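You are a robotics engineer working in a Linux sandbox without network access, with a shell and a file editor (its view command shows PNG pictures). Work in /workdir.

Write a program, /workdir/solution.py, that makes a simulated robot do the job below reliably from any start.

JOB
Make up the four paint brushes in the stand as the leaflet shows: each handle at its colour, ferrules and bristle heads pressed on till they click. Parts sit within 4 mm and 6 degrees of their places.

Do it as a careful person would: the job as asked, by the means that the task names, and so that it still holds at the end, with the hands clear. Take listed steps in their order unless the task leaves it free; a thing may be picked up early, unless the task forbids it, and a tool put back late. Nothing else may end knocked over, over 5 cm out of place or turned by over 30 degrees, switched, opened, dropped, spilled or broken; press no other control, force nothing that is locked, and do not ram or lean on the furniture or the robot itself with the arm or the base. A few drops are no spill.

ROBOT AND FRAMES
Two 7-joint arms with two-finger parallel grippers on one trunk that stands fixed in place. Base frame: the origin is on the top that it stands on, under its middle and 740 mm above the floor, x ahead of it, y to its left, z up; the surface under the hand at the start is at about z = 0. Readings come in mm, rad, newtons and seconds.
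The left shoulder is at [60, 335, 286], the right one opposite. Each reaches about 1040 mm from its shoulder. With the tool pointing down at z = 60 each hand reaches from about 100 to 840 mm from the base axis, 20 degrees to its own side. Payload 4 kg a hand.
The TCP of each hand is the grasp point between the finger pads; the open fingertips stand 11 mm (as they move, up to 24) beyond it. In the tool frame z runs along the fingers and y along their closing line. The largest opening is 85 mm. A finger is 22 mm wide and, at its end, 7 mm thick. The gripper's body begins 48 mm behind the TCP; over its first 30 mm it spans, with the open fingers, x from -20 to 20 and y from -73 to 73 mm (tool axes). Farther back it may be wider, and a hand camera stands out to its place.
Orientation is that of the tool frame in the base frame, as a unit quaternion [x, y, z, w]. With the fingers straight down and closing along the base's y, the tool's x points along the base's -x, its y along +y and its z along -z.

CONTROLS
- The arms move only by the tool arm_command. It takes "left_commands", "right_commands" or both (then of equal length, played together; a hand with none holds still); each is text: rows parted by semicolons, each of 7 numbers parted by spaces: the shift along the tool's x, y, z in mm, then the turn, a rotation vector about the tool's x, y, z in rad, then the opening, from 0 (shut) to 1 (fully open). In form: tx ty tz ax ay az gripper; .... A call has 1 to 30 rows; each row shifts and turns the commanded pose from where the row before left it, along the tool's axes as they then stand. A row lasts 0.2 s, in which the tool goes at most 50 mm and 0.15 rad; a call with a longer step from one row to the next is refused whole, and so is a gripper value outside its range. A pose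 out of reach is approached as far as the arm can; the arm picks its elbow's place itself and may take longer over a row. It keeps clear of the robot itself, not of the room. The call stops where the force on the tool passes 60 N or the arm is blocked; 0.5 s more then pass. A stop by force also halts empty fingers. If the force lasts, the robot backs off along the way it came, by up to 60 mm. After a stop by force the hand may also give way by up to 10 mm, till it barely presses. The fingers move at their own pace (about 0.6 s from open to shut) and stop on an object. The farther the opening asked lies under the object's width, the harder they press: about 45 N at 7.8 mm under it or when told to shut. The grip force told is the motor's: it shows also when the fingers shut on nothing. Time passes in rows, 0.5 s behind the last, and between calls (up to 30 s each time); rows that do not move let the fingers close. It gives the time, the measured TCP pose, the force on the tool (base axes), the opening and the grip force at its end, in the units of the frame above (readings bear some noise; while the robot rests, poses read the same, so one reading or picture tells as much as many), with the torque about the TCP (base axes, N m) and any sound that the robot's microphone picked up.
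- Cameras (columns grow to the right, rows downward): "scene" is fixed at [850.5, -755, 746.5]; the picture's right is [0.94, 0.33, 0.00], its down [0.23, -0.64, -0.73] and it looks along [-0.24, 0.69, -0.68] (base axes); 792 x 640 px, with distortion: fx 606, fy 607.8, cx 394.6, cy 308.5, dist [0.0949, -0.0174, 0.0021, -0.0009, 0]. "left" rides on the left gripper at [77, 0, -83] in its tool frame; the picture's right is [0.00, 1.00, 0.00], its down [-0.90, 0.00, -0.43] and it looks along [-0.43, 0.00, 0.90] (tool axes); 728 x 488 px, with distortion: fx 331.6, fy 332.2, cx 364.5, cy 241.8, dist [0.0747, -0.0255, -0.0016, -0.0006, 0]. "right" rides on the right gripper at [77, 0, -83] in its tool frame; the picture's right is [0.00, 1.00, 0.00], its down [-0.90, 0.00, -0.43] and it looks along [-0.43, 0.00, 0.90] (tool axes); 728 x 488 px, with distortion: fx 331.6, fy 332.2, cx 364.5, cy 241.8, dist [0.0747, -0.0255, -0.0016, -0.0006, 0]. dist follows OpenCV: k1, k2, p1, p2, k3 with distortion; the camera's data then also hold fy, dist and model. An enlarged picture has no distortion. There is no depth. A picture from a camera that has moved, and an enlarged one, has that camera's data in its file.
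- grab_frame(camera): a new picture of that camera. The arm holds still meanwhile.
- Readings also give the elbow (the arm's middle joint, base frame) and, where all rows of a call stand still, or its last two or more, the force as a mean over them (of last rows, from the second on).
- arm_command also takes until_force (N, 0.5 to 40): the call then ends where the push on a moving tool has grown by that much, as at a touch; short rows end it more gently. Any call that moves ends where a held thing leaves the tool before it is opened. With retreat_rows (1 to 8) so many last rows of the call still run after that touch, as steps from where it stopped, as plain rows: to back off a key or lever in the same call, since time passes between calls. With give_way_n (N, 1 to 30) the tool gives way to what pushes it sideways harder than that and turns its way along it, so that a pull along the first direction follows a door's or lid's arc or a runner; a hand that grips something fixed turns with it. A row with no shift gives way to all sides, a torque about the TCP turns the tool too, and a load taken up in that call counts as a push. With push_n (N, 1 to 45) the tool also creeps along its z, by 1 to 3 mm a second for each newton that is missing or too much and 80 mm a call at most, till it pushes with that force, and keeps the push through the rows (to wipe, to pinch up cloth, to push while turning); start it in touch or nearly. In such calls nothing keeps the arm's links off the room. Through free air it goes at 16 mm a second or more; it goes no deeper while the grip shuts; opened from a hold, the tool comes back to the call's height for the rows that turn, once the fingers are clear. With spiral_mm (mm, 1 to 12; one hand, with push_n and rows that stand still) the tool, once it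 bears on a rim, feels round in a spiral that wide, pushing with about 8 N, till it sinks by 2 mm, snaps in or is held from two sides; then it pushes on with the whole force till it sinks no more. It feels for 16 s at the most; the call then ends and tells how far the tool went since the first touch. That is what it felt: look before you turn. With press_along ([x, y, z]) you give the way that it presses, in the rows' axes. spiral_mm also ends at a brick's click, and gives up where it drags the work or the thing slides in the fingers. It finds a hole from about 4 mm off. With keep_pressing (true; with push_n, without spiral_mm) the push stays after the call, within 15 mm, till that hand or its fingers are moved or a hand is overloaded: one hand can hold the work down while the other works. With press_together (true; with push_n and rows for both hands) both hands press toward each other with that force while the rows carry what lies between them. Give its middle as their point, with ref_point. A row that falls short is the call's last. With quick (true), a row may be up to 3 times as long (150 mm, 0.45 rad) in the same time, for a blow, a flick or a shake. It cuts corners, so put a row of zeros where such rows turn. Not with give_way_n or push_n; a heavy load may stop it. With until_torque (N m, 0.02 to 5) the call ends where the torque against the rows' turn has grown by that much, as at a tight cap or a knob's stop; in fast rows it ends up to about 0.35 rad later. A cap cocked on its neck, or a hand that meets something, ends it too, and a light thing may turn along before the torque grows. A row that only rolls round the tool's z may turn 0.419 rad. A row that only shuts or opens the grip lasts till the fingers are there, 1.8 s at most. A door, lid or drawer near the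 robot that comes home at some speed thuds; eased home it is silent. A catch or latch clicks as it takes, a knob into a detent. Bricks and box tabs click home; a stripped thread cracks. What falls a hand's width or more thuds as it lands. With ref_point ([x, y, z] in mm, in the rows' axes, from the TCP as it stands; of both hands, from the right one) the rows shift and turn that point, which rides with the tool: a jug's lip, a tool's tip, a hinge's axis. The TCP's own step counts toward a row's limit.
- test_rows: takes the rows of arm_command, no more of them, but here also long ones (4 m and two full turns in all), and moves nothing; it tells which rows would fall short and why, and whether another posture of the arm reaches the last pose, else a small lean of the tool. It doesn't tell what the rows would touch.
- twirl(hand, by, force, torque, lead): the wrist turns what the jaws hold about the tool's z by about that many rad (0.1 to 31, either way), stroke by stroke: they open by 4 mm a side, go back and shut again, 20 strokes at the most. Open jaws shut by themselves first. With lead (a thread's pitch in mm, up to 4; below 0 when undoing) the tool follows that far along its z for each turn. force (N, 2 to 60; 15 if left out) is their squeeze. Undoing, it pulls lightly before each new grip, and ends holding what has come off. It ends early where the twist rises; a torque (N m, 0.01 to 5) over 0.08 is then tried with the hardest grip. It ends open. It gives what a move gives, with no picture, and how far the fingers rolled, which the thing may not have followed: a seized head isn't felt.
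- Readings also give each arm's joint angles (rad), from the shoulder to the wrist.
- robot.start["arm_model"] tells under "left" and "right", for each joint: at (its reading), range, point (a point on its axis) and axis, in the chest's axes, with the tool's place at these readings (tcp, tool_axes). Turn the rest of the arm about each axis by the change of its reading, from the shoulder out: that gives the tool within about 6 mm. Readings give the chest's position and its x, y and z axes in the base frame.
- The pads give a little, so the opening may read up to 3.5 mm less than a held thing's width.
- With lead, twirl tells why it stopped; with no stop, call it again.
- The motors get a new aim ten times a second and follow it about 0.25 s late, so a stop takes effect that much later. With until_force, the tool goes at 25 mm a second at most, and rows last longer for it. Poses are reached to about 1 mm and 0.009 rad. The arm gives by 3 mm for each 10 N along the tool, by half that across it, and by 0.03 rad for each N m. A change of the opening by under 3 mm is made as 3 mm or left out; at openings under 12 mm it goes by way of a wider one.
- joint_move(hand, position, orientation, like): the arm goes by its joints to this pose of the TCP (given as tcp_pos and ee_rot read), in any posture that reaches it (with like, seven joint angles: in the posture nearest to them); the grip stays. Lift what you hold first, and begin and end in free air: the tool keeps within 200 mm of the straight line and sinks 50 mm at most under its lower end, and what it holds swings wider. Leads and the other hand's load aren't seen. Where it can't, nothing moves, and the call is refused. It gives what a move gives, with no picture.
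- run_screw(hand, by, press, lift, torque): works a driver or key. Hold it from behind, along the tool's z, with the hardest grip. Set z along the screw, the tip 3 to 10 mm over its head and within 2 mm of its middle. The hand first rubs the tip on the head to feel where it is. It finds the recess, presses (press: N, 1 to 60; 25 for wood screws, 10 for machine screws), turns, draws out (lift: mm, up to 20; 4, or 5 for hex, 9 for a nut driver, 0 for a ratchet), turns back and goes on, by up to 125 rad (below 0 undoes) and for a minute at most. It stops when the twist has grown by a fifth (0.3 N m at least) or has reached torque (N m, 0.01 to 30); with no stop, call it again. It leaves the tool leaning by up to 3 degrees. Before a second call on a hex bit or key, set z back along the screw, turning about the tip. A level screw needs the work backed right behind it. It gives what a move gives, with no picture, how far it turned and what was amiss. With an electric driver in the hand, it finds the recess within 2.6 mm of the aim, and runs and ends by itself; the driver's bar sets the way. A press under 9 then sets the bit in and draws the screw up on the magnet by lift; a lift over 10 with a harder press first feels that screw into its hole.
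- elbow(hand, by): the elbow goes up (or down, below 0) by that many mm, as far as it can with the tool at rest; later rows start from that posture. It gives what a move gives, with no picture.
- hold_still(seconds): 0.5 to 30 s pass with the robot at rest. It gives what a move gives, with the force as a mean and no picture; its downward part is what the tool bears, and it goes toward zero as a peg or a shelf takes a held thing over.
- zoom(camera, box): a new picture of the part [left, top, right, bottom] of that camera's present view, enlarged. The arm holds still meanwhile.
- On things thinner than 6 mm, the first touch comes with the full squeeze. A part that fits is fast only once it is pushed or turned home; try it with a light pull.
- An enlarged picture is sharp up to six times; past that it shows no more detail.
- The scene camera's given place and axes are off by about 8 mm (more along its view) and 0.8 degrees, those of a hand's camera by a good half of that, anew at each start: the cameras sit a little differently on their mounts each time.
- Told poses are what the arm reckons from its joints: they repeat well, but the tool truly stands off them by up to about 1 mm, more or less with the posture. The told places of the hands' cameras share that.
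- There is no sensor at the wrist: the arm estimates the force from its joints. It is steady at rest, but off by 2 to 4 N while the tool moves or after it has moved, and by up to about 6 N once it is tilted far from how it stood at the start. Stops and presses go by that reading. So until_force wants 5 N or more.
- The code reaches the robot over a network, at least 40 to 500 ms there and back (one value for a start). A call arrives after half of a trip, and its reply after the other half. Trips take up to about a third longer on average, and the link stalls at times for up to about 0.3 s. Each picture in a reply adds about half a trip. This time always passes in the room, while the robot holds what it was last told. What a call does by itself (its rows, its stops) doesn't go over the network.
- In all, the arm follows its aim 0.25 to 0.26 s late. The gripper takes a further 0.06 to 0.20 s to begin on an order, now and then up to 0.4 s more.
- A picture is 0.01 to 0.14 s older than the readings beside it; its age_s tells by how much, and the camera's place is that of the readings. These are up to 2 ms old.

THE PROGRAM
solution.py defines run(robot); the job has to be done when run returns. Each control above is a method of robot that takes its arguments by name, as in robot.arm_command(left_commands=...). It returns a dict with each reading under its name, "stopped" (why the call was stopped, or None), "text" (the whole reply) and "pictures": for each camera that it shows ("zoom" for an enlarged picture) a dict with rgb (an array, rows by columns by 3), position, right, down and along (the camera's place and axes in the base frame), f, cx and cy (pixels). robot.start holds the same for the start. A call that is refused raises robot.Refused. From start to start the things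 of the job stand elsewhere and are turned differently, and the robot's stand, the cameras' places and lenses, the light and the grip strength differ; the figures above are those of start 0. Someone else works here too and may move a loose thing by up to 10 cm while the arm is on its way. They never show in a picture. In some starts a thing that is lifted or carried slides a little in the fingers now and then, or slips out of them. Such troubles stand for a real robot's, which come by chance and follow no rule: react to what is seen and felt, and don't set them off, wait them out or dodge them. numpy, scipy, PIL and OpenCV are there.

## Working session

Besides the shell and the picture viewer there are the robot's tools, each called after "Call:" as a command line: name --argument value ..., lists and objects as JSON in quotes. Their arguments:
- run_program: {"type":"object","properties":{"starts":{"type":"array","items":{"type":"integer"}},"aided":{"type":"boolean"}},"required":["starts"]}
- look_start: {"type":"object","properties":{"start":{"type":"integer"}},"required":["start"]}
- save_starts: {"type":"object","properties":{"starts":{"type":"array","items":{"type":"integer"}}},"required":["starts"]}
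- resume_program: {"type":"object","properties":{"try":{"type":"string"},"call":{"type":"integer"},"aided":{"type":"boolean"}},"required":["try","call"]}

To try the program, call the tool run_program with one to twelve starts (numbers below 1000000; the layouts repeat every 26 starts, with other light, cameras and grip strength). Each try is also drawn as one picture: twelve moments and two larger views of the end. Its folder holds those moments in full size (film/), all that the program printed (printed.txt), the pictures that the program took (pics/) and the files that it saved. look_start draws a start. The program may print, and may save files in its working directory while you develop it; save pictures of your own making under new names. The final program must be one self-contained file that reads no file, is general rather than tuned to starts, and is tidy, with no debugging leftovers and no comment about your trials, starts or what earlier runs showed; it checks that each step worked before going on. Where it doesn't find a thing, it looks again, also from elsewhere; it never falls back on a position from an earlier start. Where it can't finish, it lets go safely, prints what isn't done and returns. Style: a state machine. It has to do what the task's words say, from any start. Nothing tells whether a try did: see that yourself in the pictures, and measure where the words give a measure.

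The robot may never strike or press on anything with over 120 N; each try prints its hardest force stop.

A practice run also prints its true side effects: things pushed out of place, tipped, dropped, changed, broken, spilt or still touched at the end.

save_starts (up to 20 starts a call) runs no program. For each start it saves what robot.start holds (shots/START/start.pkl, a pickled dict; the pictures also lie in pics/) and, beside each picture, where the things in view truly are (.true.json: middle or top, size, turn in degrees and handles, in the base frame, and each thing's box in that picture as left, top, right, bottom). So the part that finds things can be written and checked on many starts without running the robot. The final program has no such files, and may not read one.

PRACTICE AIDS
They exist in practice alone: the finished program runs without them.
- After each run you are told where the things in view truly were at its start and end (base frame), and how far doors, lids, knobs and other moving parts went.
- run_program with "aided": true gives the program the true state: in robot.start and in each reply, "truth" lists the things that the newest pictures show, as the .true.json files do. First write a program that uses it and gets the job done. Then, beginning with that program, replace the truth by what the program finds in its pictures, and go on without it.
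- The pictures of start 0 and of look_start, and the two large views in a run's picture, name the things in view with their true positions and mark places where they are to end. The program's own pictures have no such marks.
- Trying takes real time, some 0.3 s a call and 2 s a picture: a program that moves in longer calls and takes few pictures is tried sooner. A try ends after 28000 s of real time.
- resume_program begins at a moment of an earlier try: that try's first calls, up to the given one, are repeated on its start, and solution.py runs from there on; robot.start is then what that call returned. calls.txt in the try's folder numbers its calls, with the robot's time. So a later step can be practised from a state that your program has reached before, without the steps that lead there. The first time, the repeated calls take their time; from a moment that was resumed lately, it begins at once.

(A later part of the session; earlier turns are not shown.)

```bash
cd /workdir && awk '$1>=545 && $1<=600' runs/035_start1021/trace.txt | cut -c1-200; grep -v "hardest press" runs/035_start1021/log.txt | grep -n "!!!\|   >" | cut -c1-200 | head -80
```

```text
545 r [475.   74.2 301.9] z [0.36, 0.37, -0.85] F [ 0.4  0.3 -0.8] w 28.8 q [0.58, 0.32, -0.24, 1.65, 0.12, 0.63, -0.07]
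548 r [ 422.5 -115.3  354.2] z [0.29, 0.23, -0.93] F [ 0.8  0.  -0.7] w 28.8 q [0.49, -0.0, 0.01, 1.78, -0.08, 0.98, -1.15]
549 r [ 291.9 -214.3  386.6] z [0.18, 0.28, -0.94] F [0.9 0.5 0. ] w 28.8 q [0.24, -0.33, 0.05, 1.92, -0.23, 1.32, -2.29]
550 l [764.3 225.1  90.8] z [0.13, 0.08, -0.99] F [-1.9 -1.   2. ] w 12.0 q [0.25, 1.09, 0.19, 0.75, -0.07, 1.19, -0.72]
551 l [764.3 225.   91.1] z [0.13, 0.08, -0.99] F [-2.  -0.9  2. ] w 40.8 q [0.25, 1.09, 0.19, 0.75, -0.07, 1.19, -0.72]
554 l [767.  226.9  62.2] z [0.13, 0.08, -0.99] F [ 0.1 -0.3  2. ] w 40.8 q [0.25, 1.13, 0.18, 0.77, -0.07, 1.13, -0.7]
555 l [771.1 229.1  36.6] z [0.13, 0.08, -0.99] F [-2.2  0.1  1.8] w 40.8 q [0.24, 1.17, 0.18, 0.76, -0.07, 1.1, -0.7]
556 l [771.4 229.2  37.8] z [0.13, 0.08, -0.99] F [-1.3 -1.   0.3] w 24.4 q [0.24, 1.17, 0.18, 0.76, -0.07, 1.11, -0.71]
557 l [770.9 229.3  73. ] z [0.13, 0.08, -0.99] F [-1.5  0.  -1.9] w 24.4 q [0.24, 1.13, 0.18, 0.73, -0.07, 1.18, -0.71]
558 l [550.1  22.   84.8] z [0.11, 0.11, -0.99] F [-0.5 -0.2  0.3] w 24.4 q [0.79, 0.84, 0.27, 1.35, -0.05, 0.95, -1.35]
559 l [552.1  20.8  37.8] z [0.11, 0.1, -0.99] F [-1.8 -0.1  2.4] w 24.4 q [0.78, 0.91, 0.26, 1.37, -0.07, 0.84, -1.35]
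560 l [552.1  20.8  37.6] z [0.11, 0.1, -0.99] F [-1.8  0.2  1.9] w 36.4 q [0.78, 0.91, 0.26, 1.37, -0.07, 0.84, -1.35]
561 l [546.2  15.4  91.5] z [0.11, 0.1, -0.99] F [-1.   0.3 -2.2] w 36.4 q [0.8, 0.83, 0.27, 1.35, -0.06, 0.96, -1.36]
564 l [435.9 279.1 387.1] z [0.06, -0.32, -0.95] F [-0.1 -1.3 -0.4] w 36.4 q [0.23, 0.11, 0.42, 1.55, -0.38, 1.5, -1.53]
565 r [ 483.1 -104.6  312.8] z [-0.01, 0.09, -1.0] F [0.5 0.7 0.6] w 28.8 q [0.39, 0.39, -0.06, 1.36, -0.07, 1.36, -1.07]
566 r [561.9  30.1  85.8] z [-0.11, -0.11, -0.99] F [0.8 0.9 0.5] w 28.8 q [0.54, 1.09, -0.27, 0.82, 0.26, 1.43, 0.02]
567 r [561.9  30.   85.8] z [-0.11, -0.11, -0.99] F [0.7 0.9 0.5] w 40.8 q [0.54, 1.08, -0.27, 0.82, 0.26, 1.43, 0.02]
570 r [559.3  26.9  56.9] z [-0.11, -0.11, -0.99] F [-0.6  1.6  0.9] w 40.8 q [0.54, 1.1, -0.27, 0.87, 0.26, 1.35, 0.02]
571 r [556.5  25.6  36.3] z [-0.11, -0.11, -0.99] F [ 0.  -1.  -0.4] w 40.8 q [0.53, 1.12, -0.26, 0.91, 0.27, 1.3, 0.02]
572 r [556.5  25.6  36.3] z [-0.11, -0.11, -0.99] F [ 0.  -1.  -0.5] w 0.0 q [0.53, 1.12, -0.26, 0.91, 0.27, 1.3, 0.02]
573 l [435.8 279.3 386.5] z [0.06, -0.32, -0.95] F [-0.3 -1.4 -0.1] w 36.4 q [0.23, 0.11, 0.42, 1.55, -0.38, 1.5, -1.53]
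574 r [556.5  25.6  36.3] z [-0.11, -0.11, -0.99] F [ 0.  -1.  -0.5] w 0.0 q [0.53, 1.12, -0.26, 0.91, 0.27, 1.3, 0.02]
575 r [556.5  25.6  36.3] z [-0.11, -0.11, -0.99] F [ 0.  -1.  -0.4] w 12.0 q [0.53, 1.12, -0.26, 0.91, 0.27, 1.3, 0.02]
576 r [561.7  30.3  86.1] z [-0.11, -0.11, -0.99] F [ 0.3  0.6 -2. ] w 12.0 q [0.54, 1.08, -0.27, 0.83, 0.25, 1.42, 0.03]
579 r [542.1 -16.8 122.6] z [-0.08, -0.05, -1.0] F [ 0.2 -0.5 -1.2] w 12.0 q [0.61, 0.86, 0.07, 1.14, -0.05, 1.24, -1.29]
580 r [521.4 -69.6  84.7] z [-0.0, 0.0, -1.0] F [ 0.   0.4 -0.6] w 12.0 q [0.78, 0.78, 0.46, 1.52, -0.4, 0.93, -2.57]
581 r [521.4 -69.6  84.5] z [-0.0, 0.0, -1.0] F [-0.1  0.3 -0.5] w 40.8 q [0.78, 0.78, 0.46, 1.52, -0.4, 0.93, -2.57]
584 r [522.3 -69.3  56.1] z [-0.0, 0.0, -1.0] F [-0.6  0.5 -0.2] w 40.8 q [0.76, 0.82, 0.43, 1.54, -0.41, 0.87, -2.56]
585 r [521.8 -69.3  35.3] z [-0.0, -0.0, -1.0] F [-0.1  0.1 -0.2] w 40.8 q [0.76, 0.86, 0.42, 1.55, -0.42, 0.83, -2.55]
586 r [521.9 -69.2  35.4] z [-0.0, -0.0, -1.0] F [0.1 0.2 0.2] w 24.4 q [0.76, 0.86, 0.42, 1.55, -0.42, 0.83, -2.55]
587 r [522.3 -68.9  70.3] z [0.0, -0.01, -1.0] F [ 0.8  0.6 -1.5] w 24.4 q [0.77, 0.8, 0.44, 1.52, -0.4, 0.9, -2.57]
588 r [528.5 -32.2  85.8] z [0.0, -0.0, -1.0] F [ 0.   1.5 -0.6] w 24.4 q [0.71, 0.8, 0.25, 1.41, -0.22, 0.95, -1.98]
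589 r [528.3 -32.4  35.4] z [0.0, -0.0, -1.0] F [0.  1.4 1.4] w 24.4 q [0.7, 0.88, 0.24, 1.44, -0.24, 0.85, -1.96]
590 r [528.2 -32.4  35.3] z [0.0, -0.0, -1.0] F [0.2 1.5 0.8] w 36.4 q [0.7, 0.88, 0.24, 1.44, -0.24, 0.85, -1.96]
591 r [529.  -31.9  85. ] z [0.0, -0.0, -1.0] F [-1.   2.4 -0.5] w 36.4 q [0.71, 0.8, 0.26, 1.41, -0.22, 0.96, -1.97]
594 r [ 292.4 -212.9  388.5] z [0.17, 0.27, -0.95] F [ 0.5  0.4 -0.4] w 36.4 q [0.56, -0.34, 0.23, 1.91, -0.13, 1.31, -2.44]
595 l [537.9 126.2 403.2] z [0.36, -0.39, -0.85] F [-1.6  0.2 -0.6] w 36.4 q [0.27, 0.15, 0.06, 1.54, -0.38, 1.01, 0.56]
596 l [528.6 -21.6  88.9] z [0.01, -0.31, -0.95] F [-0.6 -0.6  0. ] w 36.4 q [0.41, 0.78, -0.15, 1.51, -0.25, 0.71, 1.24]
597 l [528.7 -21.5  88.7] z [0.0, -0.31, -0.95] F [-0.1 -0.8  0.1] w 40.4 q [0.41, 0.78, -0.16, 1.5, -0.25, 0.72, 1.24]
600 l [528.  -31.1  61.1] z [-0.0, -0.31, -0.95] F [-1.1  0.8 -0.1] w 40.4 q [0.43, 0.84, -0.15, 1.49, -0.25, 0.68, 1.23]
115:   > r heard: snap
138:   > l heard: snap
160:   > l heard: snap
185:   > r heard: snap
203:   > r heard: snap
226:   > l heard: snap
245:   > r heard: snap
256:   > l the left upper arm leant on something, up to 29 N
257:!!! PICK: the left arm was stopped: stopped in row 2 (left hand): the arm was blocked (upper arm on something outside); the commanded pose is now the measured one
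265:!!! ALIGN: the narrow head slipped out of the left hand
297:!!! PICK: the right hand shut to 0 mm on the narrow head, not 24
367:!!! PICK: the right hand shut to 0 mm on the narrow head, not 67
391:!!! PICK: the right hand shut to 0 mm on the narrow head, not 67
398:!!! PICK: the right hand shut to 0 mm on the narrow head, not 67
405:!!! PICK: the right hand shut to 0 mm on the narrow head, not 67
412:!!! PICK: the right hand shut to 0 mm on the narrow head, not 67
419:!!! PICK: the right hand shut to 5 mm on the narrow head, not 67
426:!!! PICK: the right hand shut to 27 mm on the narrow head, not 67
433:!!! PICK: the right hand shut to 0 mm on the narrow head, not 67
440:!!! PICK: the right hand shut to 0 mm on the narrow head, not 67
447:!!! PICK: the right hand shut to 0 mm on the narrow head, not 67
454:!!! PICK: the right hand shut to 0 mm on the narrow head, not 67
461:!!! PICK: the right hand shut to 0 mm on the narrow head, not 67
471:!!! PICK: the right hand shut to 0 mm on the narrow head, not 67
481:!!! PICK: the right hand shut to 0 mm on the narrow head, not 67
488:!!! PICK: the right hand shut to 0 mm on the narrow head, not 67
514:!!! Not home: first twin head, second twin head, wide head, medium head, narrow head
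```

```bash
cd /workdir && cat src/e_bench*
```

```text
# ---------------------------------------------------------------- what is known of the bench

HALF_ROLL = turn(Z, 180)


class Bench:
    """The arms, the cameras and where everything was last seen.

    leaflet is the room to leave for the leaflet, in the board's frame: wherever it may be, until it is located.
    """

    def __init__(self, robot):
        self.arms = [Arm(robot, "left"), Arm(robot, "right")]
        self.scene = Camera(robot, "scene")
        self.cameras = [arm.camera for arm in self.arms] + [self.scene]
        self.parts = make_parts()
        self.board = self.stand = None
        self.leaflet = LEAFLET_ZONE
        self.calibrated = False

    def other(self, arm):
        return self.arms[arm is self.arms[0]]

    def loose_parts(self):
        return [part for part in self.parts if not part.seated and all(arm.load is not part for arm in self.arms)]

    def due_parts(self):
        """The parts that the leaflet's present step still needs."""
        wanted = [part for part in self.parts if not part.seated and not part.skipped]
        return [part for part in wanted if part.kind is wanted[0].kind]

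    def place_of(self, part):
        """Where the part belongs when its brush stands straight."""
        return self.stand @ shift(0, SOCKETS[part.colour] + part.offset, part.level) @ turn(Z, 90)

    def seat_of(self, part):
        """Where the part sits home as its carrier now stands."""
        return part.carrier.pose @ shift(part.offset, 0, part.kind.seat) if part.carrier else self.place_of(part)

    def seat_gap(self, part):
        return (inv(self.seat_of(part)) @ part.pose)[2, 3]

    def supports(self):
        return (TABLE + BOARD + RACK).at(self.board) + STAND.body.at(self.stand)

    def fixtures(self):
        """What the arms' links must clear; until the stand is found, that is anything low."""
        if self.board is None:
            return MAST + Boxes.of((120, 1100, -900, 900, 0, 280))
        return MAST + (self.leaflet + WALLS).at(self.board) + self.supports()

    def part_boxes(self, *but):
        return Boxes.union(part.boxes() for part in self.parts if part.pose is not None and part not in but)

    def brush_boxes(self):
        return Boxes.union(part.boxes() for part in self.parts if part.seated)

    def obstacles(self, *but):
        """What a hand must clear, the other arm and the given parts aside."""
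        return self.fixtures() + ARM_FEET + self.part_boxes(*but)

    def ground(self, points):
        boxes = self.supports()
        local = np.einsum("pbi,bij->pbj", points[:, None] - boxes.middles, boxes.axes)
        over = (np.abs(local[..., :2]) < boxes.halves[:, :2]).all(2)
        return (over * (points[:, 2:] - local[..., 2] + boxes.halves[:, 2])).max(1)

    def on_table(self, points):
        front, along, _ = moved(inv(self.board), points).T
        return (front > -190) & (front < 270) & (np.abs(along) < 600)

    def patch(self, front, along, half_depth, half_length):
        """A flat region of the board."""
        slab = Boxes.of((-half_depth, half_depth, -half_length, half_length, BOARD_TOP, 30))
        return slab.at(self.board @ shift(front, along))

    def joint_region(self, part):
        """The region round a held part's lower end and what it goes onto."""
        if part.carrier:
            return Boxes.of((-part.carrier.shape.width / 2, part.carrier.shape.width / 2, -9, 9, -25, 20)).at(
                self.place_of(part) @ shift(-part.offset)).grown(10) + part.boxes().grown(10)
        return Boxes.of((-90, 90, -30, 30, 30, 50)).at(self.place_of(part)) + part.boxes().grown(8)

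    def look(self, camera, region=None, doubt=0.01, bare=False):
        """One camera's view of a region, given as boxes; if bare, only the arms count as in the way."""
        blockers = Boxes.union(arm.own_blockers() if arm is camera.arm else arm.boxes() for arm in self.arms)
        if self.calibrated and not bare:
            blockers += (RACK.grown(-0.7) + self.leaflet).at(self.board) + STAND.core.at(self.stand)
        return camera.look(blockers, region and region.corners(4), doubt)

    def hand_views(self, region, arm):
        """Views of a region from both hands; this arm's is trusted most."""
        views = [self.look(arm.camera, region, 0.2), self.look(self.other(arm).camera, region, 0.9)]
        return [view for view in views if view]

    def views(self, region, arm=None, count=2):
        """Views of a region: the working arm's, which is trusted most, and those of other cameras."""
        views = []
        for camera in sorted(self.cameras, key=lambda camera: (camera.arm is not arm, camera.arm is not None)):
            if len(views) < count and (view := self.look(camera, region, 0.2 if arm and camera.arm is arm else 0.9)):
                views.append(view)
        return views

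    def balance(self, camera, view):
        """Learn from a new view how the board looks to its camera, and take that cast out of the view."""
        spots = moved(self.board, list(itertools.product((-75, 65, 90), range(-200, 201, 20), [BOARD_TOP])))
        spots, old_tint = spots[view.shows(spots)], camera.tint
        if len(spots):
            camera.board_colours.extend(view.sample(view.project(spots)[0], 2) + old_tint)
            view.colours += np.float32(old_tint - camera.tint)

    def sighting(self, camera, margin):
        """(camera, view, fit) of the stand, sought within a margin round its known place; or None."""
        view = self.look(camera, STAND.body.at(self.stand).grown(margin), bare=True)
        if view and not self.calibrated:
            self.balance(camera, view)
        found = view and sight_stand(view)
        return found and (camera, view, found)

    def calibrate_hands(self, sightings):
        self.stand, errors = solve_mounts(sightings, levelled(sightings[0][2].pose))
        self.board = self.stand
        for camera, error in errors.items():
            camera.error = camera.error @ error

    def calibrate_scene(self):
        """Make the scene camera see the stand where the hands' cameras do: roughly, then by the whole board."""
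        def correct(camera, view, found):
            camera.error = camera.error @ inv(view.pose) @ self.stand @ inv(found.pose) @ view.pose

        if not (sighting := self.sighting(self.scene, 80)):
            raise Trouble("the stand does not show from the scene camera")
        correct(*sighting)
        regions = STAND.body.at(self.stand).grown(25), self.patch(65, 230, 200, 230), self.patch(65, -230, 200, 230)
        views = [view for region in regions if (view := self.look(self.scene, region, bare=True))]
        for view in views:
            self.balance(self.scene, view)
        found = fit(STAND, self.stand, views, spread(12, 1), 8, STAND_TOP)
        dev_fit("scene", None, found, views)  #DEV
        if found.outline < 0.55:
            raise Trouble("the scene camera does not see the stand where the hands' cameras do")
        correct(self.scene, views[0], found)
        self.calibrated = True

    def locate_leaflet(self):
        view = self.look(self.scene, LEAFLET_ZONE.at(self.board).grown(40), bare=True)
        if found := view and sight_leaflet(view, self.board):
            self.leaflet = found.boxes().at(inv(self.board))
            dev_fit("leaflet", None, found, [view])  #DEV

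    def forget(self, part):
        part.pose, part.seated, part.home = None, False, False

    def past_others(self, views, *parts):
        """The views with all parts but these counted as in the way."""
        return [view.behind(self.part_boxes(*parts).grown(-0.8)) for view in views]

    def note_grooves(self, part, views):
        """Turn a ferrule's pose over if its grooves show at the other end."""
        if part.kind is FERRULE:
            part.grooves += groove_sign(part.shape, part.pose, views)
            if part.grooves < 0:
                part.pose, part.grooves = part.pose @ shift(z=part.shape.height) @ turn(Y, 180), -part.grooves

    def track(self, part, views, reach=7):
        """Renew a loose part's pose, or forget it if the part is no longer there."""
        views = self.past_others(views, part)
        found = fit_resting(part.shape, part.pose, views, self.ground, reach)
        dev_fit("track", part, found, views)  #DEV
        there = (found.merit > FAIR_MERIT or found.outline > 0.52) and found.boxes().gap(self.part_boxes(part)) > -6
        part.pose = found.pose if there else None
        if there:
            self.note_grooves(part, views)
        return there

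    def refresh(self, views):
        """Check the loose parts that the views show well, and search for those that are missing."""
        for part in self.loose_parts():
            if part.pose is not None:
                clear = [view for view in self.past_others(views, part)
                         if view.shows(part.boxes().grown(-2).corners(3)).mean() > 0.7]
                if clear and fit(part.shape, part.pose, clear, spread(0.7, 1), 3).merit < FAIR_MERIT + 0.05:
                    self.track(part, views)
        missing = [part for part in self.loose_parts() if part.pose is None]
        for found in search([part.shape for part in missing], views, self.ground, self.on_table, self.part_boxes()):
            part = next(part for part in missing if part.shape is found.shape and part.pose is None)
            part.pose, part.grooves = found.pose, 0.1
            dev_fit("found", part, found, views)  #DEV
            self.note_grooves(part, self.past_others(views, part))

    def look_round(self, arm):
        """See what lies on the board round a hand, without moving."""
        front, along, _ = moved(inv(self.board), arm.tool[:3, 3])
        views = self.look(arm.camera, doubt=0.5), self.look(self.scene, self.patch(front, along, 170, 170), 0.9)
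        self.refresh([view for view in views if view])

    def look_in_place(self, part):
        """See whether a lost part has dropped into its own place."""
        guess = self.place_of(part) @ shift(z=part.kind.entered / 2)
        views = self.past_others(self.views(part.shape.body.at(guess).grown(14), count=3), part)
        found = fit(part.shape, guess, views, spread((1, 1, 4), 2.5), 8, pivot_z=45 - part.level)
        dev_fit("inplace", part, found, views)  #DEV
        if found.merit > FAIR_MERIT:
            part.pose, part.seated = found.pose, True

    def measure_grip(self, arm, views):
        """Renew where the load sits in the fingers, where it may have slid or swung; returns whether it showed."""
        part = arm.load
        views, grip = self.past_others(views, part), squared(part.shape, arm.grip)
        pads = shift(z=tip_reach(arm.opening) - 7)
        closing = np.abs(grip[1, :3]) > 0.7
        slack = spread(np.where(closing, 0.4, 3.0), np.where(closing, 4.0, 0.6))
        pivot_z = (inv(grip) @ pads)[2, 3]
        changes = [(abs(angle), pads @ turn(Y, angle) @ inv(pads))
                   for angle in (0, -7, 7, -15, 15, -25, 25, -37, 37, -50, 50)]
        changes += [(15, shift(x, 0, z)) for x, z in ((9, 0), (-9, 0), (0, 9), (0, -9))]
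        changes += [(15, shift(*slide * unit(arm.down * (1, 0, 1)))) for slide in np.arange(LONGEST_SLIDE, 12, -6)]
        fits = []
        for size in sorted({size for size, _ in changes}):
            fits += [fit(part.shape, arm.tool @ change @ grip, views, slack, 8, pivot_z)
                     for its_size, change in changes if its_size == size]
            best = max(fits, key=lambda found: found.share - distance(found.pose, arm.tool @ grip).max() / 500)
            if best.share > 0.6:
                break
        dev_fit("grip", part, best, views)  #DEV
        if best.merit < part.kind.least_merit - 0.02 * min(len(part.failures), 4):
            return False
        part.pose = best.pose
        self.note_grooves(part, views)
        arm.grip = inv(arm.tool) @ part.pose
        return True

    def measure_seated(self, part, views):
        """Renew the poses of a brush's parts from this one; the brush can lean in its socket."""
        found = fit(part.shape, self.place_of(part), self.past_others(views, part), spread(0.7, (1.5, 1.5, 2.5)), 8,
                    pivot_z=45 - part.level)
        dev_fit("seated", part, found, self.past_others(views, part))  #DEV
        if found.merit < POOR_MERIT:
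            return False
        lean = found.pose @ inv(self.place_of(part))
        for mate in self.parts:
            if mate.seated and mate.colour == part.colour:
                mate.pose = lean @ self.place_of(mate)
        return True

    def measure_carrier(self, part, views):
        """Renew the pose of what a part goes onto; if it is not there, look for the stand again."""
        if part.carrier and self.measure_seated(part.carrier, views):
            return
        if not part.carrier:
            found = fit(STAND, self.stand, self.past_others(views), spread(0.7, 0.1), 2.5, STAND_TOP)
            dev_fit("stand", None, found, self.past_others(views))  #DEV
            if found.firmness > 0.5:
                return
        sighting = self.sighting(self.scene, 100)
        if not sighting or (distance(sighting[2].pose, self.stand) < (3, 1)).all():
            return
        change = levelled(sighting[2].pose) @ inv(self.stand)
        self.stand = change @ self.stand
        for mate in self.parts:
            if mate.seated:
                mate.pose = change @ mate.pose
```

```bash
cd /workdir && cat src/f_planner*
```

```text
# ---------------------------------------------------------------- planning

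CLEARANCE, WIDE_BERTH, ELBOW_ROOM = 25.0, 55.0, 65.0
TABLE_FRONT, LEAFLET_FOOT = 255.0, -170.0
ABOVE_HOVER = shift(z=30)


@dataclass
class Hold:
    """A way to hold a part: the tool's pose in the part's frame, and the width between the pads."""
    cost: float
    tool: np.ndarray
    width: float

    @property
    def spot(self):
        """The point of the part that lies between the pads."""
        return moved(self.tool, (tip_reach(self.width) - 7) * Z)


@dataclass
class Grasp:
    """A hold for one arm, with the opening to come in with and the way back to where the tips are clear."""
    cost: float
    arm: Arm
    part: Part
    hold: Hold
    opening: float
    standoff: float
    direct: bool

    def tool(self, back=0.0):
        return self.part.pose @ self.hold.tool @ shift(z=-back)


def cheapest(options, extra_cost):
    """The (total cost, option) that is least; options are (cost, ...) tuples. None if none will do."""
    best = None
    for option in sorted(options, key=lambda option: option[0]):
        if best and option[0] >= best[0] - 0.35:
            break
        total = option[0] + extra_cost(*option[1:])
        if total < (best[0] if best else np.inf):
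            best = (total, *option[1:])
    return best


def holds_at(cost, point, down, closing, width, tilts, beyond=lambda tilt: 8):
    """Holds that tilt about the closing line through a point, the tips `beyond(tilt)` past it."""
    return [Hold(cost + (tilt / 25) ** 2, shift(*point) @ turn(closing, tilt) @ frame(down, side * closing)
                 @ shift(z=beyond(np.radians(tilt)) - tip_reach(width)), width)
            for tilt in tilts for side in (1, -1)]


def top_holds(part):
    """Holds by the faces from the top end: the ones for seating a part."""
    return [hold for k, height in enumerate(part.kind.top_holds)
            for hold in holds_at(k, (height + 9) * Z, -Z, Y, part.kind.thickness, range(-32, 33, 8), lambda tilt: 9)]


def flat_holds(part, up):
    """Holds by the sides or the ends, from the face that is up: the ones for a part that lies flat."""
    kind = part.kind
    places = [(0.4 * k, z * Z, X, part.width) for k, z in enumerate(kind.side_holds)]
    if kind is HANDLE:
        places.append((3, NECK_HEIGHT * Z, X, NECK_WIDTH))
    else:
        places += [(abs(x) / 30, x * X + part.shape.height / 2 * Z, Z, kind.length)
                   for x in np.array([0, -1, 1]) * (part.width / 2 - 11)]
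    return [hold for cost, point, closing, width in places for gap in (2.0, 4.5)
            for hold in holds_at(cost + 0.3 * (gap - 2), point, -up, closing, width, range(-54, 55, 9),
                                 lambda tilt: (kind.thickness / 2 - gap - 11 * abs(np.sin(tilt))) / np.cos(tilt))]


def resting_holds(part):
    """The holds in which a part can be lifted from where it rests."""
    kind, height = part.kind, part.shape.height
    up = max((X, Y, Z, -X, -Y, -Z), key=lambda axis: part.pose[2, :3] @ axis)
    if part.seated or kind is HANDLE and up[2] > 0:
        return top_holds(part)
    if up[2] > 0:
        return top_holds(part) + holds_at(2, (height - 15) * Z, -Z, X, part.width, range(-54, 55, 18))
    if up[2] < 0:
        return (holds_at(0, 10 * Z, Z, X, part.width, (-35, -20, 20, 35))
                + holds_at(1, 1 * Z, Z, Y, kind.thickness, (-35, -20, 20, 35)))
    if up[0]:
        brink = up * (part.width / 2 - 10)
        if kind is HANDLE:
            return [hold for z in kind.side_holds
                    for hold in holds_at(0, 3 * up + z * Z, -up, Y, 15.5, range(-45, 46, 15))]
        by_faces = holds_at(0, brink + 6 * Z, -up, Y, kind.thickness, range(-45, 46, 15))
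        return by_faces + holds_at(1, brink + height / 2 * Z, -up, Z, kind.length, range(-45, 46, 15))
    return flat_holds(part, up)


def awkward_holds(part):
    """The resting holds set off the middle or leaning aside, for a part that lies close against something."""
    changes = [shift(x=6), shift(x=-6)] + [turn(X, lean) @ shift(z=-abs(lean) / 6) for lean in (-16, -8, 8, 16)]
    return [Hold(hold.cost, hold.tool @ pads @ change @ inv(pads), hold.width) for hold in resting_holds(part)
            for pads in [shift(z=tip_reach(hold.width))] for change in changes]


def hold_of(arm):
    return Hold(0.0, inv(arm.grip), arm.opening)


def is_top_hold(tool):
    return tool[2, 2] < -0.7 and abs(tool[1, 1]) > 0.9


def dangles(part, hold):
    """Whether this is a handle held from its top end, which cannot be laid flat on the board."""
    return part.kind is HANDLE and is_top_hold(hold.tool)


def standoff(part, hold):
    """How far back along the tool the fingertips are clear of the part."""
    return tip_reach(hold.width) + 14 - part.shape.body.at(inv(hold.tool)).corners()[:, 2].min()


def fall_risk(points):
    """How bad it would be to lose a part at these points of the board's frame: it may bounce out of reach."""
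    front, _, height = np.transpose(points)
    return height / 100 + 30 * np.exp(-(2 * np.subtract.outer((TABLE_FRONT, LEAFLET_FOOT), front) / height) ** 2).sum(0)


def swing(arm, goal, vias=(), count=None):
    """The (tool, elbow) along a way in joint space."""
    chain, weights = arm.chain, (1.5, 1.5, 1, 1.3, 1, 1, 0.5)
    if not (posture := chain.posture(goal)):
        raise NoWay(f"a pose is out of the {arm.name} arm's reach")
    stops = [chain.unflipped(arm.joints), *vias, posture[1]]
    errors = inv(chain.forward(stops[0])[0]) @ arm.tool, inv(chain.forward(stops[-1])[0]) @ goal
    count = count or int(norm(np.diff(stops, axis=0) * weights, axis=1).sum() / 0.08) + 3
    for share, joints in zip(np.linspace(0, 1, count), evenly(stops, count, weights)):
        tool, elbow = chain.forward(joints)
        yield tool @ between(*errors, share), elbow


def swept(arm, goal):
    """The room that an arm takes on its straight way to a pose."""
    return Boxes.union(hand_boxes(FULL_OPENING).at(tool) + arm.chain.links(tool, elbow)
                       for tool, elbow in itertools.islice(swing(arm, goal, count=6), 1, None))


def joint_ways(arm, goal, outset=()):
    """Ways in joint space, from the straight one to ever wider detours; they begin with the outset's postures."""
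    chain, random = arm.chain, np.random.default_rng(0)
    start, end = (chain.unflipped(arm.joints), *outset)[-1], chain.posture(goal)[1]
    lift = -np.eye(7)[1] * chain.signs[1]
    low, high = chain.limits[:, 0] + 0.15, chain.limits[:, 1] - 0.1
    low[[3, 5]] = 0.35
    detours = [()]
    for scatter in np.linspace(0, 0.45, 240):
        shares = np.sort(random.choice((0, 0, 0.3, 0.5, 0.7, 1, 1), 2))[:, None]
        vias = start + shares * (end - start) + random.uniform(0, 0.55, (2, 1)) * lift
        vias += scatter * random.normal(size=(2, 7)) * (1, 0.3, 0, 1, 0, 0.7, 0.7)
        detours.append(np.clip(vias, low, high))
    detours.sort(key=lambda vias: norm(np.diff([start, *vias, end], axis=0)[:, :6], axis=1).sum())
    return (swing(arm, goal, (*outset, *vias)) for vias in detours)


def escapes(arm, goal):
    """Ways that first draw straight back out of a tight spot."""
    back = -arm.tool[:3, 2]
    for length, way in itertools.product((120, 260), (back, Z, unit(back + Z), unit(back * (1, 1, 0.2)))):
        postures = [arm.chain.posture(shift(*way * gone) @ arm.tool) for gone in range(20, length + 1, 20)]
        if all(postures):
            yield from joint_ways(arm, goal, [joints for _, joints in postures])


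def low_ways(arm, goal, board):
    """Ways for a load that run low along the board, the safest first; the elbow is None where the arm can't follow."""
    turns = [tool[:3, :3] for tool, _ in swing(arm, goal, count=50)]
    start, end = moved(inv(board), (arm.tool[:3, 3], goal[:3, 3]))
    lines = [evenly([start, (first, start[1], height), (front, end[1], height),
                     (last, end[1], max(height, end[2])), end], len(turns))
             for front in (end[0], 60, 85, 120) for height in (start[2], 75, 100, 130, 170, 240, 320)
             for first in {start[0], front} for last in {end[0], front}]
    lines.sort(key=lambda line: norm(np.diff(line, axis=0), axis=1) @ (0.5 + fall_risk(line[1:])))

    def follow(line):
        joints = arm.joints
        for tool in map(pose, turns, moved(board, line)):
            posture = arm.chain.posture(tool)
            if not posture or np.abs(posture[1] - joints)[4:].max() > 1.5:
                yield tool, None
                return
            joints = posture[1]
            yield tool, arm.chain.forward(joints)[1]

    return map(follow, lines)


class Planner:
    """Chooses grasps, meeting places and ways that the arms can reach and that touch nothing.

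    berth is the room that a hand with a load keeps round it.
    """

    def __init__(self, bench):
        self.bench = bench
        self.berth = 18.0

    @staticmethod
    def links(arm, tool):
        posture = arm.chain.posture(tool)
        return arm.chain.links(tool, arm.chain.forward(posture[1])[1] if posture else arm.elbow)

    def effort(self, arm, *tools):
        """The cost of going through these nearby poses in one posture; infinite if out of reach."""
        postures = []
        for tool in tools:
            postures.append(arm.chain.posture(tool))
            if postures[-1] is None or abs(postures[-1][1][6] - postures[0][1][6]) > 1.5:
                return np.inf
        gap = self.links(arm, tools[0]).gap(self.bench.fixtures(), ELBOW_ROOM)
        return max(cost for cost, _ in postures) + (ELBOW_ROOM - gap) / 25 if gap > 15 else np.inf

    def free_effort(self, arm, tool, obstacles):
        """The cost of a pose in free air."""
        effort = self.effort(arm, tool)
        return effort if effort < np.inf and hand_boxes(FULL_OPENING).at(tool).gap(obstacles) > CLEARANCE else np.inf

    def hover(self, part):
        """Where a held part is measured before it is seated: above its place, and aside so as not to hide it."""
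        return self.bench.place_of(part) @ shift(0, 24 if part.carrier else 0, part.kind.depth + 14)

    def seating(self, arm, part, tool):
        """(cost, roll) of the better of the two ways round to seat a part held in a top hold, or None."""
        place, obstacles = self.bench.place_of(part), self.bench.obstacles(part)

        def effort(roll):
            if hand_boxes(part.kind.thickness).at(place @ roll @ tool).gap(obstacles) < 0.8:
                return np.inf
            return self.effort(arm, place @ shift(z=-15) @ roll @ tool, ABOVE_HOVER @ self.hover(part) @ roll @ tool)

        return cheapest([(0, np.eye(4)), (0, HALF_ROLL)], effort) if is_top_hold(tool) else None

    def takeovers(self, taker, part, hold):
        """(cost, hold) for each way to take a part over: to seat it or, if it dangles, to lay it down."""
        giver = hand_boxes(hold.width).at(hold.tool) + finger_boxes(round(min(hold.width + 12, 85))).at(hold.tool)
        back, options = dangles(part, hold), []
        for new in flat_holds(part, Y) + flat_holds(part, -Y) if back else top_holds(part):
            gap = hand_boxes(new.width + 14).at(new.tool).gap(giver)
            if gap > 1.2 and HAND_BODY.at(new.tool).gap(giver) > 4:
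                onward = [0] if back else self.seating(taker, part, new.tool)
                if onward:
                    options.append((new.cost + onward[0] + max(0, 3 - gap), new))
        return options

    def opening_for(self, part, hold, obstacles):
        """(cost, opening) with which the fingers get round the part best, or None."""
        tool = part.pose @ hold.tool
        supports = self.bench.supports()

        def crowding(opening):
            swept = hand_boxes(hold.width).at(tool) + Boxes.union(
                hand_boxes(opening).at(tool @ shift(z=-back)) for back in (0, 20, 45))
            if swept.gap(supports) < 0.9 or (gap := swept.at(shift(z=5)).gap(obstacles)) < 0.9:
                return np.inf
            return 0.5 * max(0, 5 - gap)

        return cheapest([(cost, min(hold.width + play, FULL_OPENING)) for cost, play in ((0, 16), (0.5, 9), (1.2, 5))],
                        crowding)

    def grasp(self, part, direct, obstacles=None, like=None):
        """The best grasp of a resting part; if direct, one from which it can be seated without a set-down."""
        obstacles = obstacles or self.bench.obstacles(part)

        def effort(arm, hold):
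            tool = part.pose @ hold.tool
            cost = self.effort(arm, tool, tool @ shift(z=-standoff(part, hold) - 25), shift(z=35) @ tool)
            if cost == np.inf or not (opening := self.opening_for(part, hold, obstacles)):
                return np.inf
            if direct and is_top_hold(hold.tool):
                cost += (self.seating(arm, part, hold.tool) or [np.inf])[0]
            elif direct:
                cost += min((cost for cost, _ in self.takeovers(self.bench.other(arm), part, hold)), default=np.inf)
            return cost + opening[0]

        def wariness(arm, hold):
            return sum(0.5 * (failure.arm is arm) + 0.7 * (norm(failure.hold.spot - hold.spot) < 10)
                       + (distance(failure.hold.tool, hold.tool) < (10, 15)).all() for failure in part.failures)

        for holds in (resting_holds,) if direct else (resting_holds, awkward_holds):
            options = [(hold.cost + wariness(arm, hold), arm, hold) for hold in holds(part) for arm in self.bench.arms
                       if not like or arm is like.arm and (distance(like.hold.tool, hold.tool) < (18, 12)).all()]
            if best := cheapest(options, effort):
                cost, arm, hold = best
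                opening = self.opening_for(part, hold, obstacles)[1]
                return Grasp(cost, arm, part, hold, opening, standoff(part, hold), direct)
        return None

    def lifted(self, arm):
        """The tool's pose with its load lifted: straight up, or on a slant from under something."""
        hand, others = arm.loaded_hand(), self.bench.part_boxes(arm.load)
        tools = [shift(*self.bench.board[:3, :3] @ (front, 0, 35)) @ arm.tool for front in (0, 15, -15, 35, -35)]
        return max(tools, key=lambda tool: hand.at(tool).gap(others, 2))

    def meeting(self, giver, part, hold):
        """(cost, the part's pose, the taker's hold) for a hand-over, low above the board if it can be; or None."""
        bench, taker = self.bench, self.bench.other(giver)
        obstacles = bench.obstacles(part)
        wish = moved(inv(bench.board), (part.middle + bench.place_of(part)[:3, 3]) / 2)[1]
        spots = [(fall_risk(spot) / 1.5 + abs(spot[1] - wish) / 400, moved(bench.board, spot))
                 for spot in itertools.product((30, 90, 130), range(-240, 241, 80), (65, 105, 150, 220, 320))]
        turns = [(abs(yaw) / 90 + abs(pitch) / 60 + lean / 60, turn(Z, yaw) @ turn(Y, -lean) @ turn(X, pitch))
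                 for yaw in range(-66, 67, 22) for pitch in (0, -20, 20) for lean in (0, 20, 40)]
        options = []
        takeovers = sorted(self.takeovers(taker, part, hold), key=lambda option: option[0])
        for cost, new in takeovers[:4 if dangles(part, hold) else 2]:
            ways = hold.tool[:3, 2], new.tool[:3, 2]
            between_hands = frame(ways[0] + ways[1], ways[0] - ways[1], part.shape.height / 2 * Z)
            facing = frame(-Z, taker.side * Y) @ inv(between_hands)
            options += [(cost + spot_cost + turn_cost, spot, turned, facing, new)
                        for spot_cost, spot in spots for turn_cost, turned in turns]

        def effort(spot, turned, facing, new):
            place, cost, links = shift(*spot) @ turned @ facing, 0.0, []
            for arm, held in ((taker, new), (giver, hold)):
                tools = place @ held.tool, place @ held.tool @ shift(z=-standoff(part, held) - 25)
                cost += self.effort(arm, *tools)
                hand = hand_boxes(held.width + 14)
                if cost == np.inf or any(hand.at(tool).gap(obstacles) < self.berth for tool in tools):
                    return np.inf
                links.append(self.links(arm, tools[0]))
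            clear = min(part.shape.body.at(place).gap(obstacles), links[0].gap(links[1]) - 30)
            return cost if clear > self.berth else np.inf

        best = cheapest(options, effort)
        return best and (best[0], shift(*best[1]) @ best[2] @ best[3], best[4])

    def set_down_pose(self, arm, part, hold):
        """A free place on the board for a held part, if possible one from which it can be seated; or None."""
        bench, tool = self.bench, hold.tool
        obstacles = bench.obstacles(part)
        others = bench.part_boxes(part) + RACK.at(bench.board) + STAND.body.at(bench.stand)
        rests = [rest.pose @ roll for rest in part.shape.rests for roll in (np.eye(4), HALF_ROLL)]
        if dangles(part, hold):
            rests = [shift(z=3) @ STANDING @ turn(X, 50)]
        elif part.kind is FERRULE:
            rests.append(STANDING @ shift(z=part.shape.height) @ turn(X, 180))
        hand = hand_boxes(min(arm.opening + 12, FULL_OPENING)).at(tool)

        def effort(place):
            if part.shape.body.at(place).gap(others) < 12 or hand.at(shift(z=6) @ place).gap(obstacles) < 4:
                return np.inf
            cost = self.effort(arm, place @ tool, shift(z=50) @ place @ tool, place @ tool @ shift(z=-70))
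            if cost < np.inf:
                grasp = self.grasp(replace(part, pose=place), True, obstacles)
                cost += grasp.cost / 3 if grasp else 6
            return cost

        for rest in sorted(rests, key=lambda rest: (rest @ tool)[2, 2] - 0.45 * abs(rest[2, 1])):
            centred = shift(*-moved(rest, part.shape.height / 2 * Z)[:2]) @ rest
            places = [bench.board @ shift(front, along) @ turn(Z, yaw) @ centred
                      for front in (92, 130, 20) for along in range(-300, 301, 50) for yaw in range(0, 360, 45)]
            if best := cheapest([(norm(place[:2, 3] - (560, 0)) / 100 + distance(place, part.pose)[1] / 200, place)
                                 for place in places], effort):
                return best[1]
        return None

    def viewpoint(self, arm, target, range_, yaw, tilts):
        """A tool pose from which the hand's camera has the target in the free middle of its picture, or None."""
        aim = self.bench.board @ shift(*target) @ turn(Z, yaw) @ frame(-Z, -X)
        inward = unit(cross(Z, arm.chain.shoulder - aim[:3, 3])) @ aim[:3, :3]
        tool = shift(z=-range_) @ turn(X, -13) @ inv(arm.camera.mount)
        options = [(abs(tilt - tilts[0]) / 15, aim @ turn(inward, tilt) @ tool) for tilt in tilts]
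        obstacles = self.bench.obstacles()
        best = cheapest(options, lambda tool: self.free_effort(arm, tool, obstacles))
        return best[1] if best and best[0] < 3.5 else None

    def parking(self, arm, keep_clear):
        """A pose aside from which the hand's camera sees the stand and which leaves the scene camera's view free."""
        bench = self.bench
        target = moved(bench.stand, 150 * Z)
        watched = Boxes.of((-10, 10, -170, 170, 70, 250), (-80, 220, -400, 380, 10, 40)).at(bench.board).corners(5)
        obstacles = bench.obstacles(arm.load) + Boxes.of((-80, 200, -250, 250, 0, 700)).at(bench.board)
        other, options = bench.other(arm).boxes(), []
        for eye in itertools.product(range(150, 691, 90), np.arange(300, 781, 80) * arm.side, (440,)):
            outward = unit((eye - target) * (1, 1, 0))
            down = unit(-Z - 0.35 * outward)
            for roll in (0, -40, 40):
                tool = frame(down, cross(down, outward), eye) @ turn(Z, roll) @ shift(*-arm.camera.mount[:3, 3])
                options.append((norm(eye - target) / 300 + abs(roll) / 80, tool))

        def effort(tool):
            cost = self.free_effort(arm, tool, obstacles)
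            boxes = hand_boxes(FULL_OPENING).at(tool) + self.links(arm, tool)
            if cost == np.inf or boxes.gap(keep_clear + other) < CLEARANCE:
                return np.inf
            crowding = (ELBOW_ROOM + 15 - boxes.gap(keep_clear, ELBOW_ROOM + 15)) / 15
            return cost + crowding + 12 * boxes.hide(watched, bench.scene.pose[:3, 3]).mean()

        best = cheapest(options, effort)

    def route(self, arm, goal):
        """Tool poses along a way that keeps clear of everything, and of the brushes even if the load slides down."""
        bench, chain = self.bench, arm.chain
        other = bench.other(arm).boxes()
        obstacles, fixtures = bench.obstacles(arm.load) + other, bench.fixtures() + other
        hand, brushes = arm.loaded_hand(), bench.brush_boxes().at(shift(z=LONGEST_SLIDE))

        def clearance(tool, elbow):
            gap = min(hand.at(tool).gap(obstacles), chain.links(tool, elbow).gap(fixtures))
            if arm.load:
                gap = min(gap, TABLE_FRONT - CLEARANCE - moved(inv(bench.board), tool[:3, 3])[0],
                          arm.load.shape.body.at(tool @ arm.grip).gap(brushes) + 10)
            return gap

        ends = list(swing(arm, goal, count=2))
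        places, gaps = np.array([tool[:3, 3] for tool, _ in ends]), np.array([clearance(*end) for end in ends])
        gaps = np.minimum(gaps - 3, 0.7 * gaps)

        def if_clear(way, wanted, widening):
            """The way's tool poses, if its clearance widens from that of its ends to the one wanted."""
            tools = []
            for tool, elbow in itertools.islice(way, 1, None):
                needed = min(wanted, *gaps + widening * norm(places - tool[:3, 3], axis=1))
                if elbow is None or clearance(tool, elbow) < needed:
                    return None
                tools.append(tool)
            return tools

        def usual_ways():
            if arm.load:
                yield from low_ways(arm, goal, bench.board)
            yield from joint_ways(arm, goal)

        berth = self.berth - 1 if arm.load else max(self.berth, CLEARANCE)
        rounds = (berth, 0.2, usual_ways()), (10, 0.2, usual_ways()), (10, 0.04, escapes(arm, goal))
        for wanted, widening, ways in rounds:
            for way in ways:
                if tools := if_clear(way, wanted, widening):
                    return tools
        raise NoWay(f"no clear way for the {arm.name} arm")
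```

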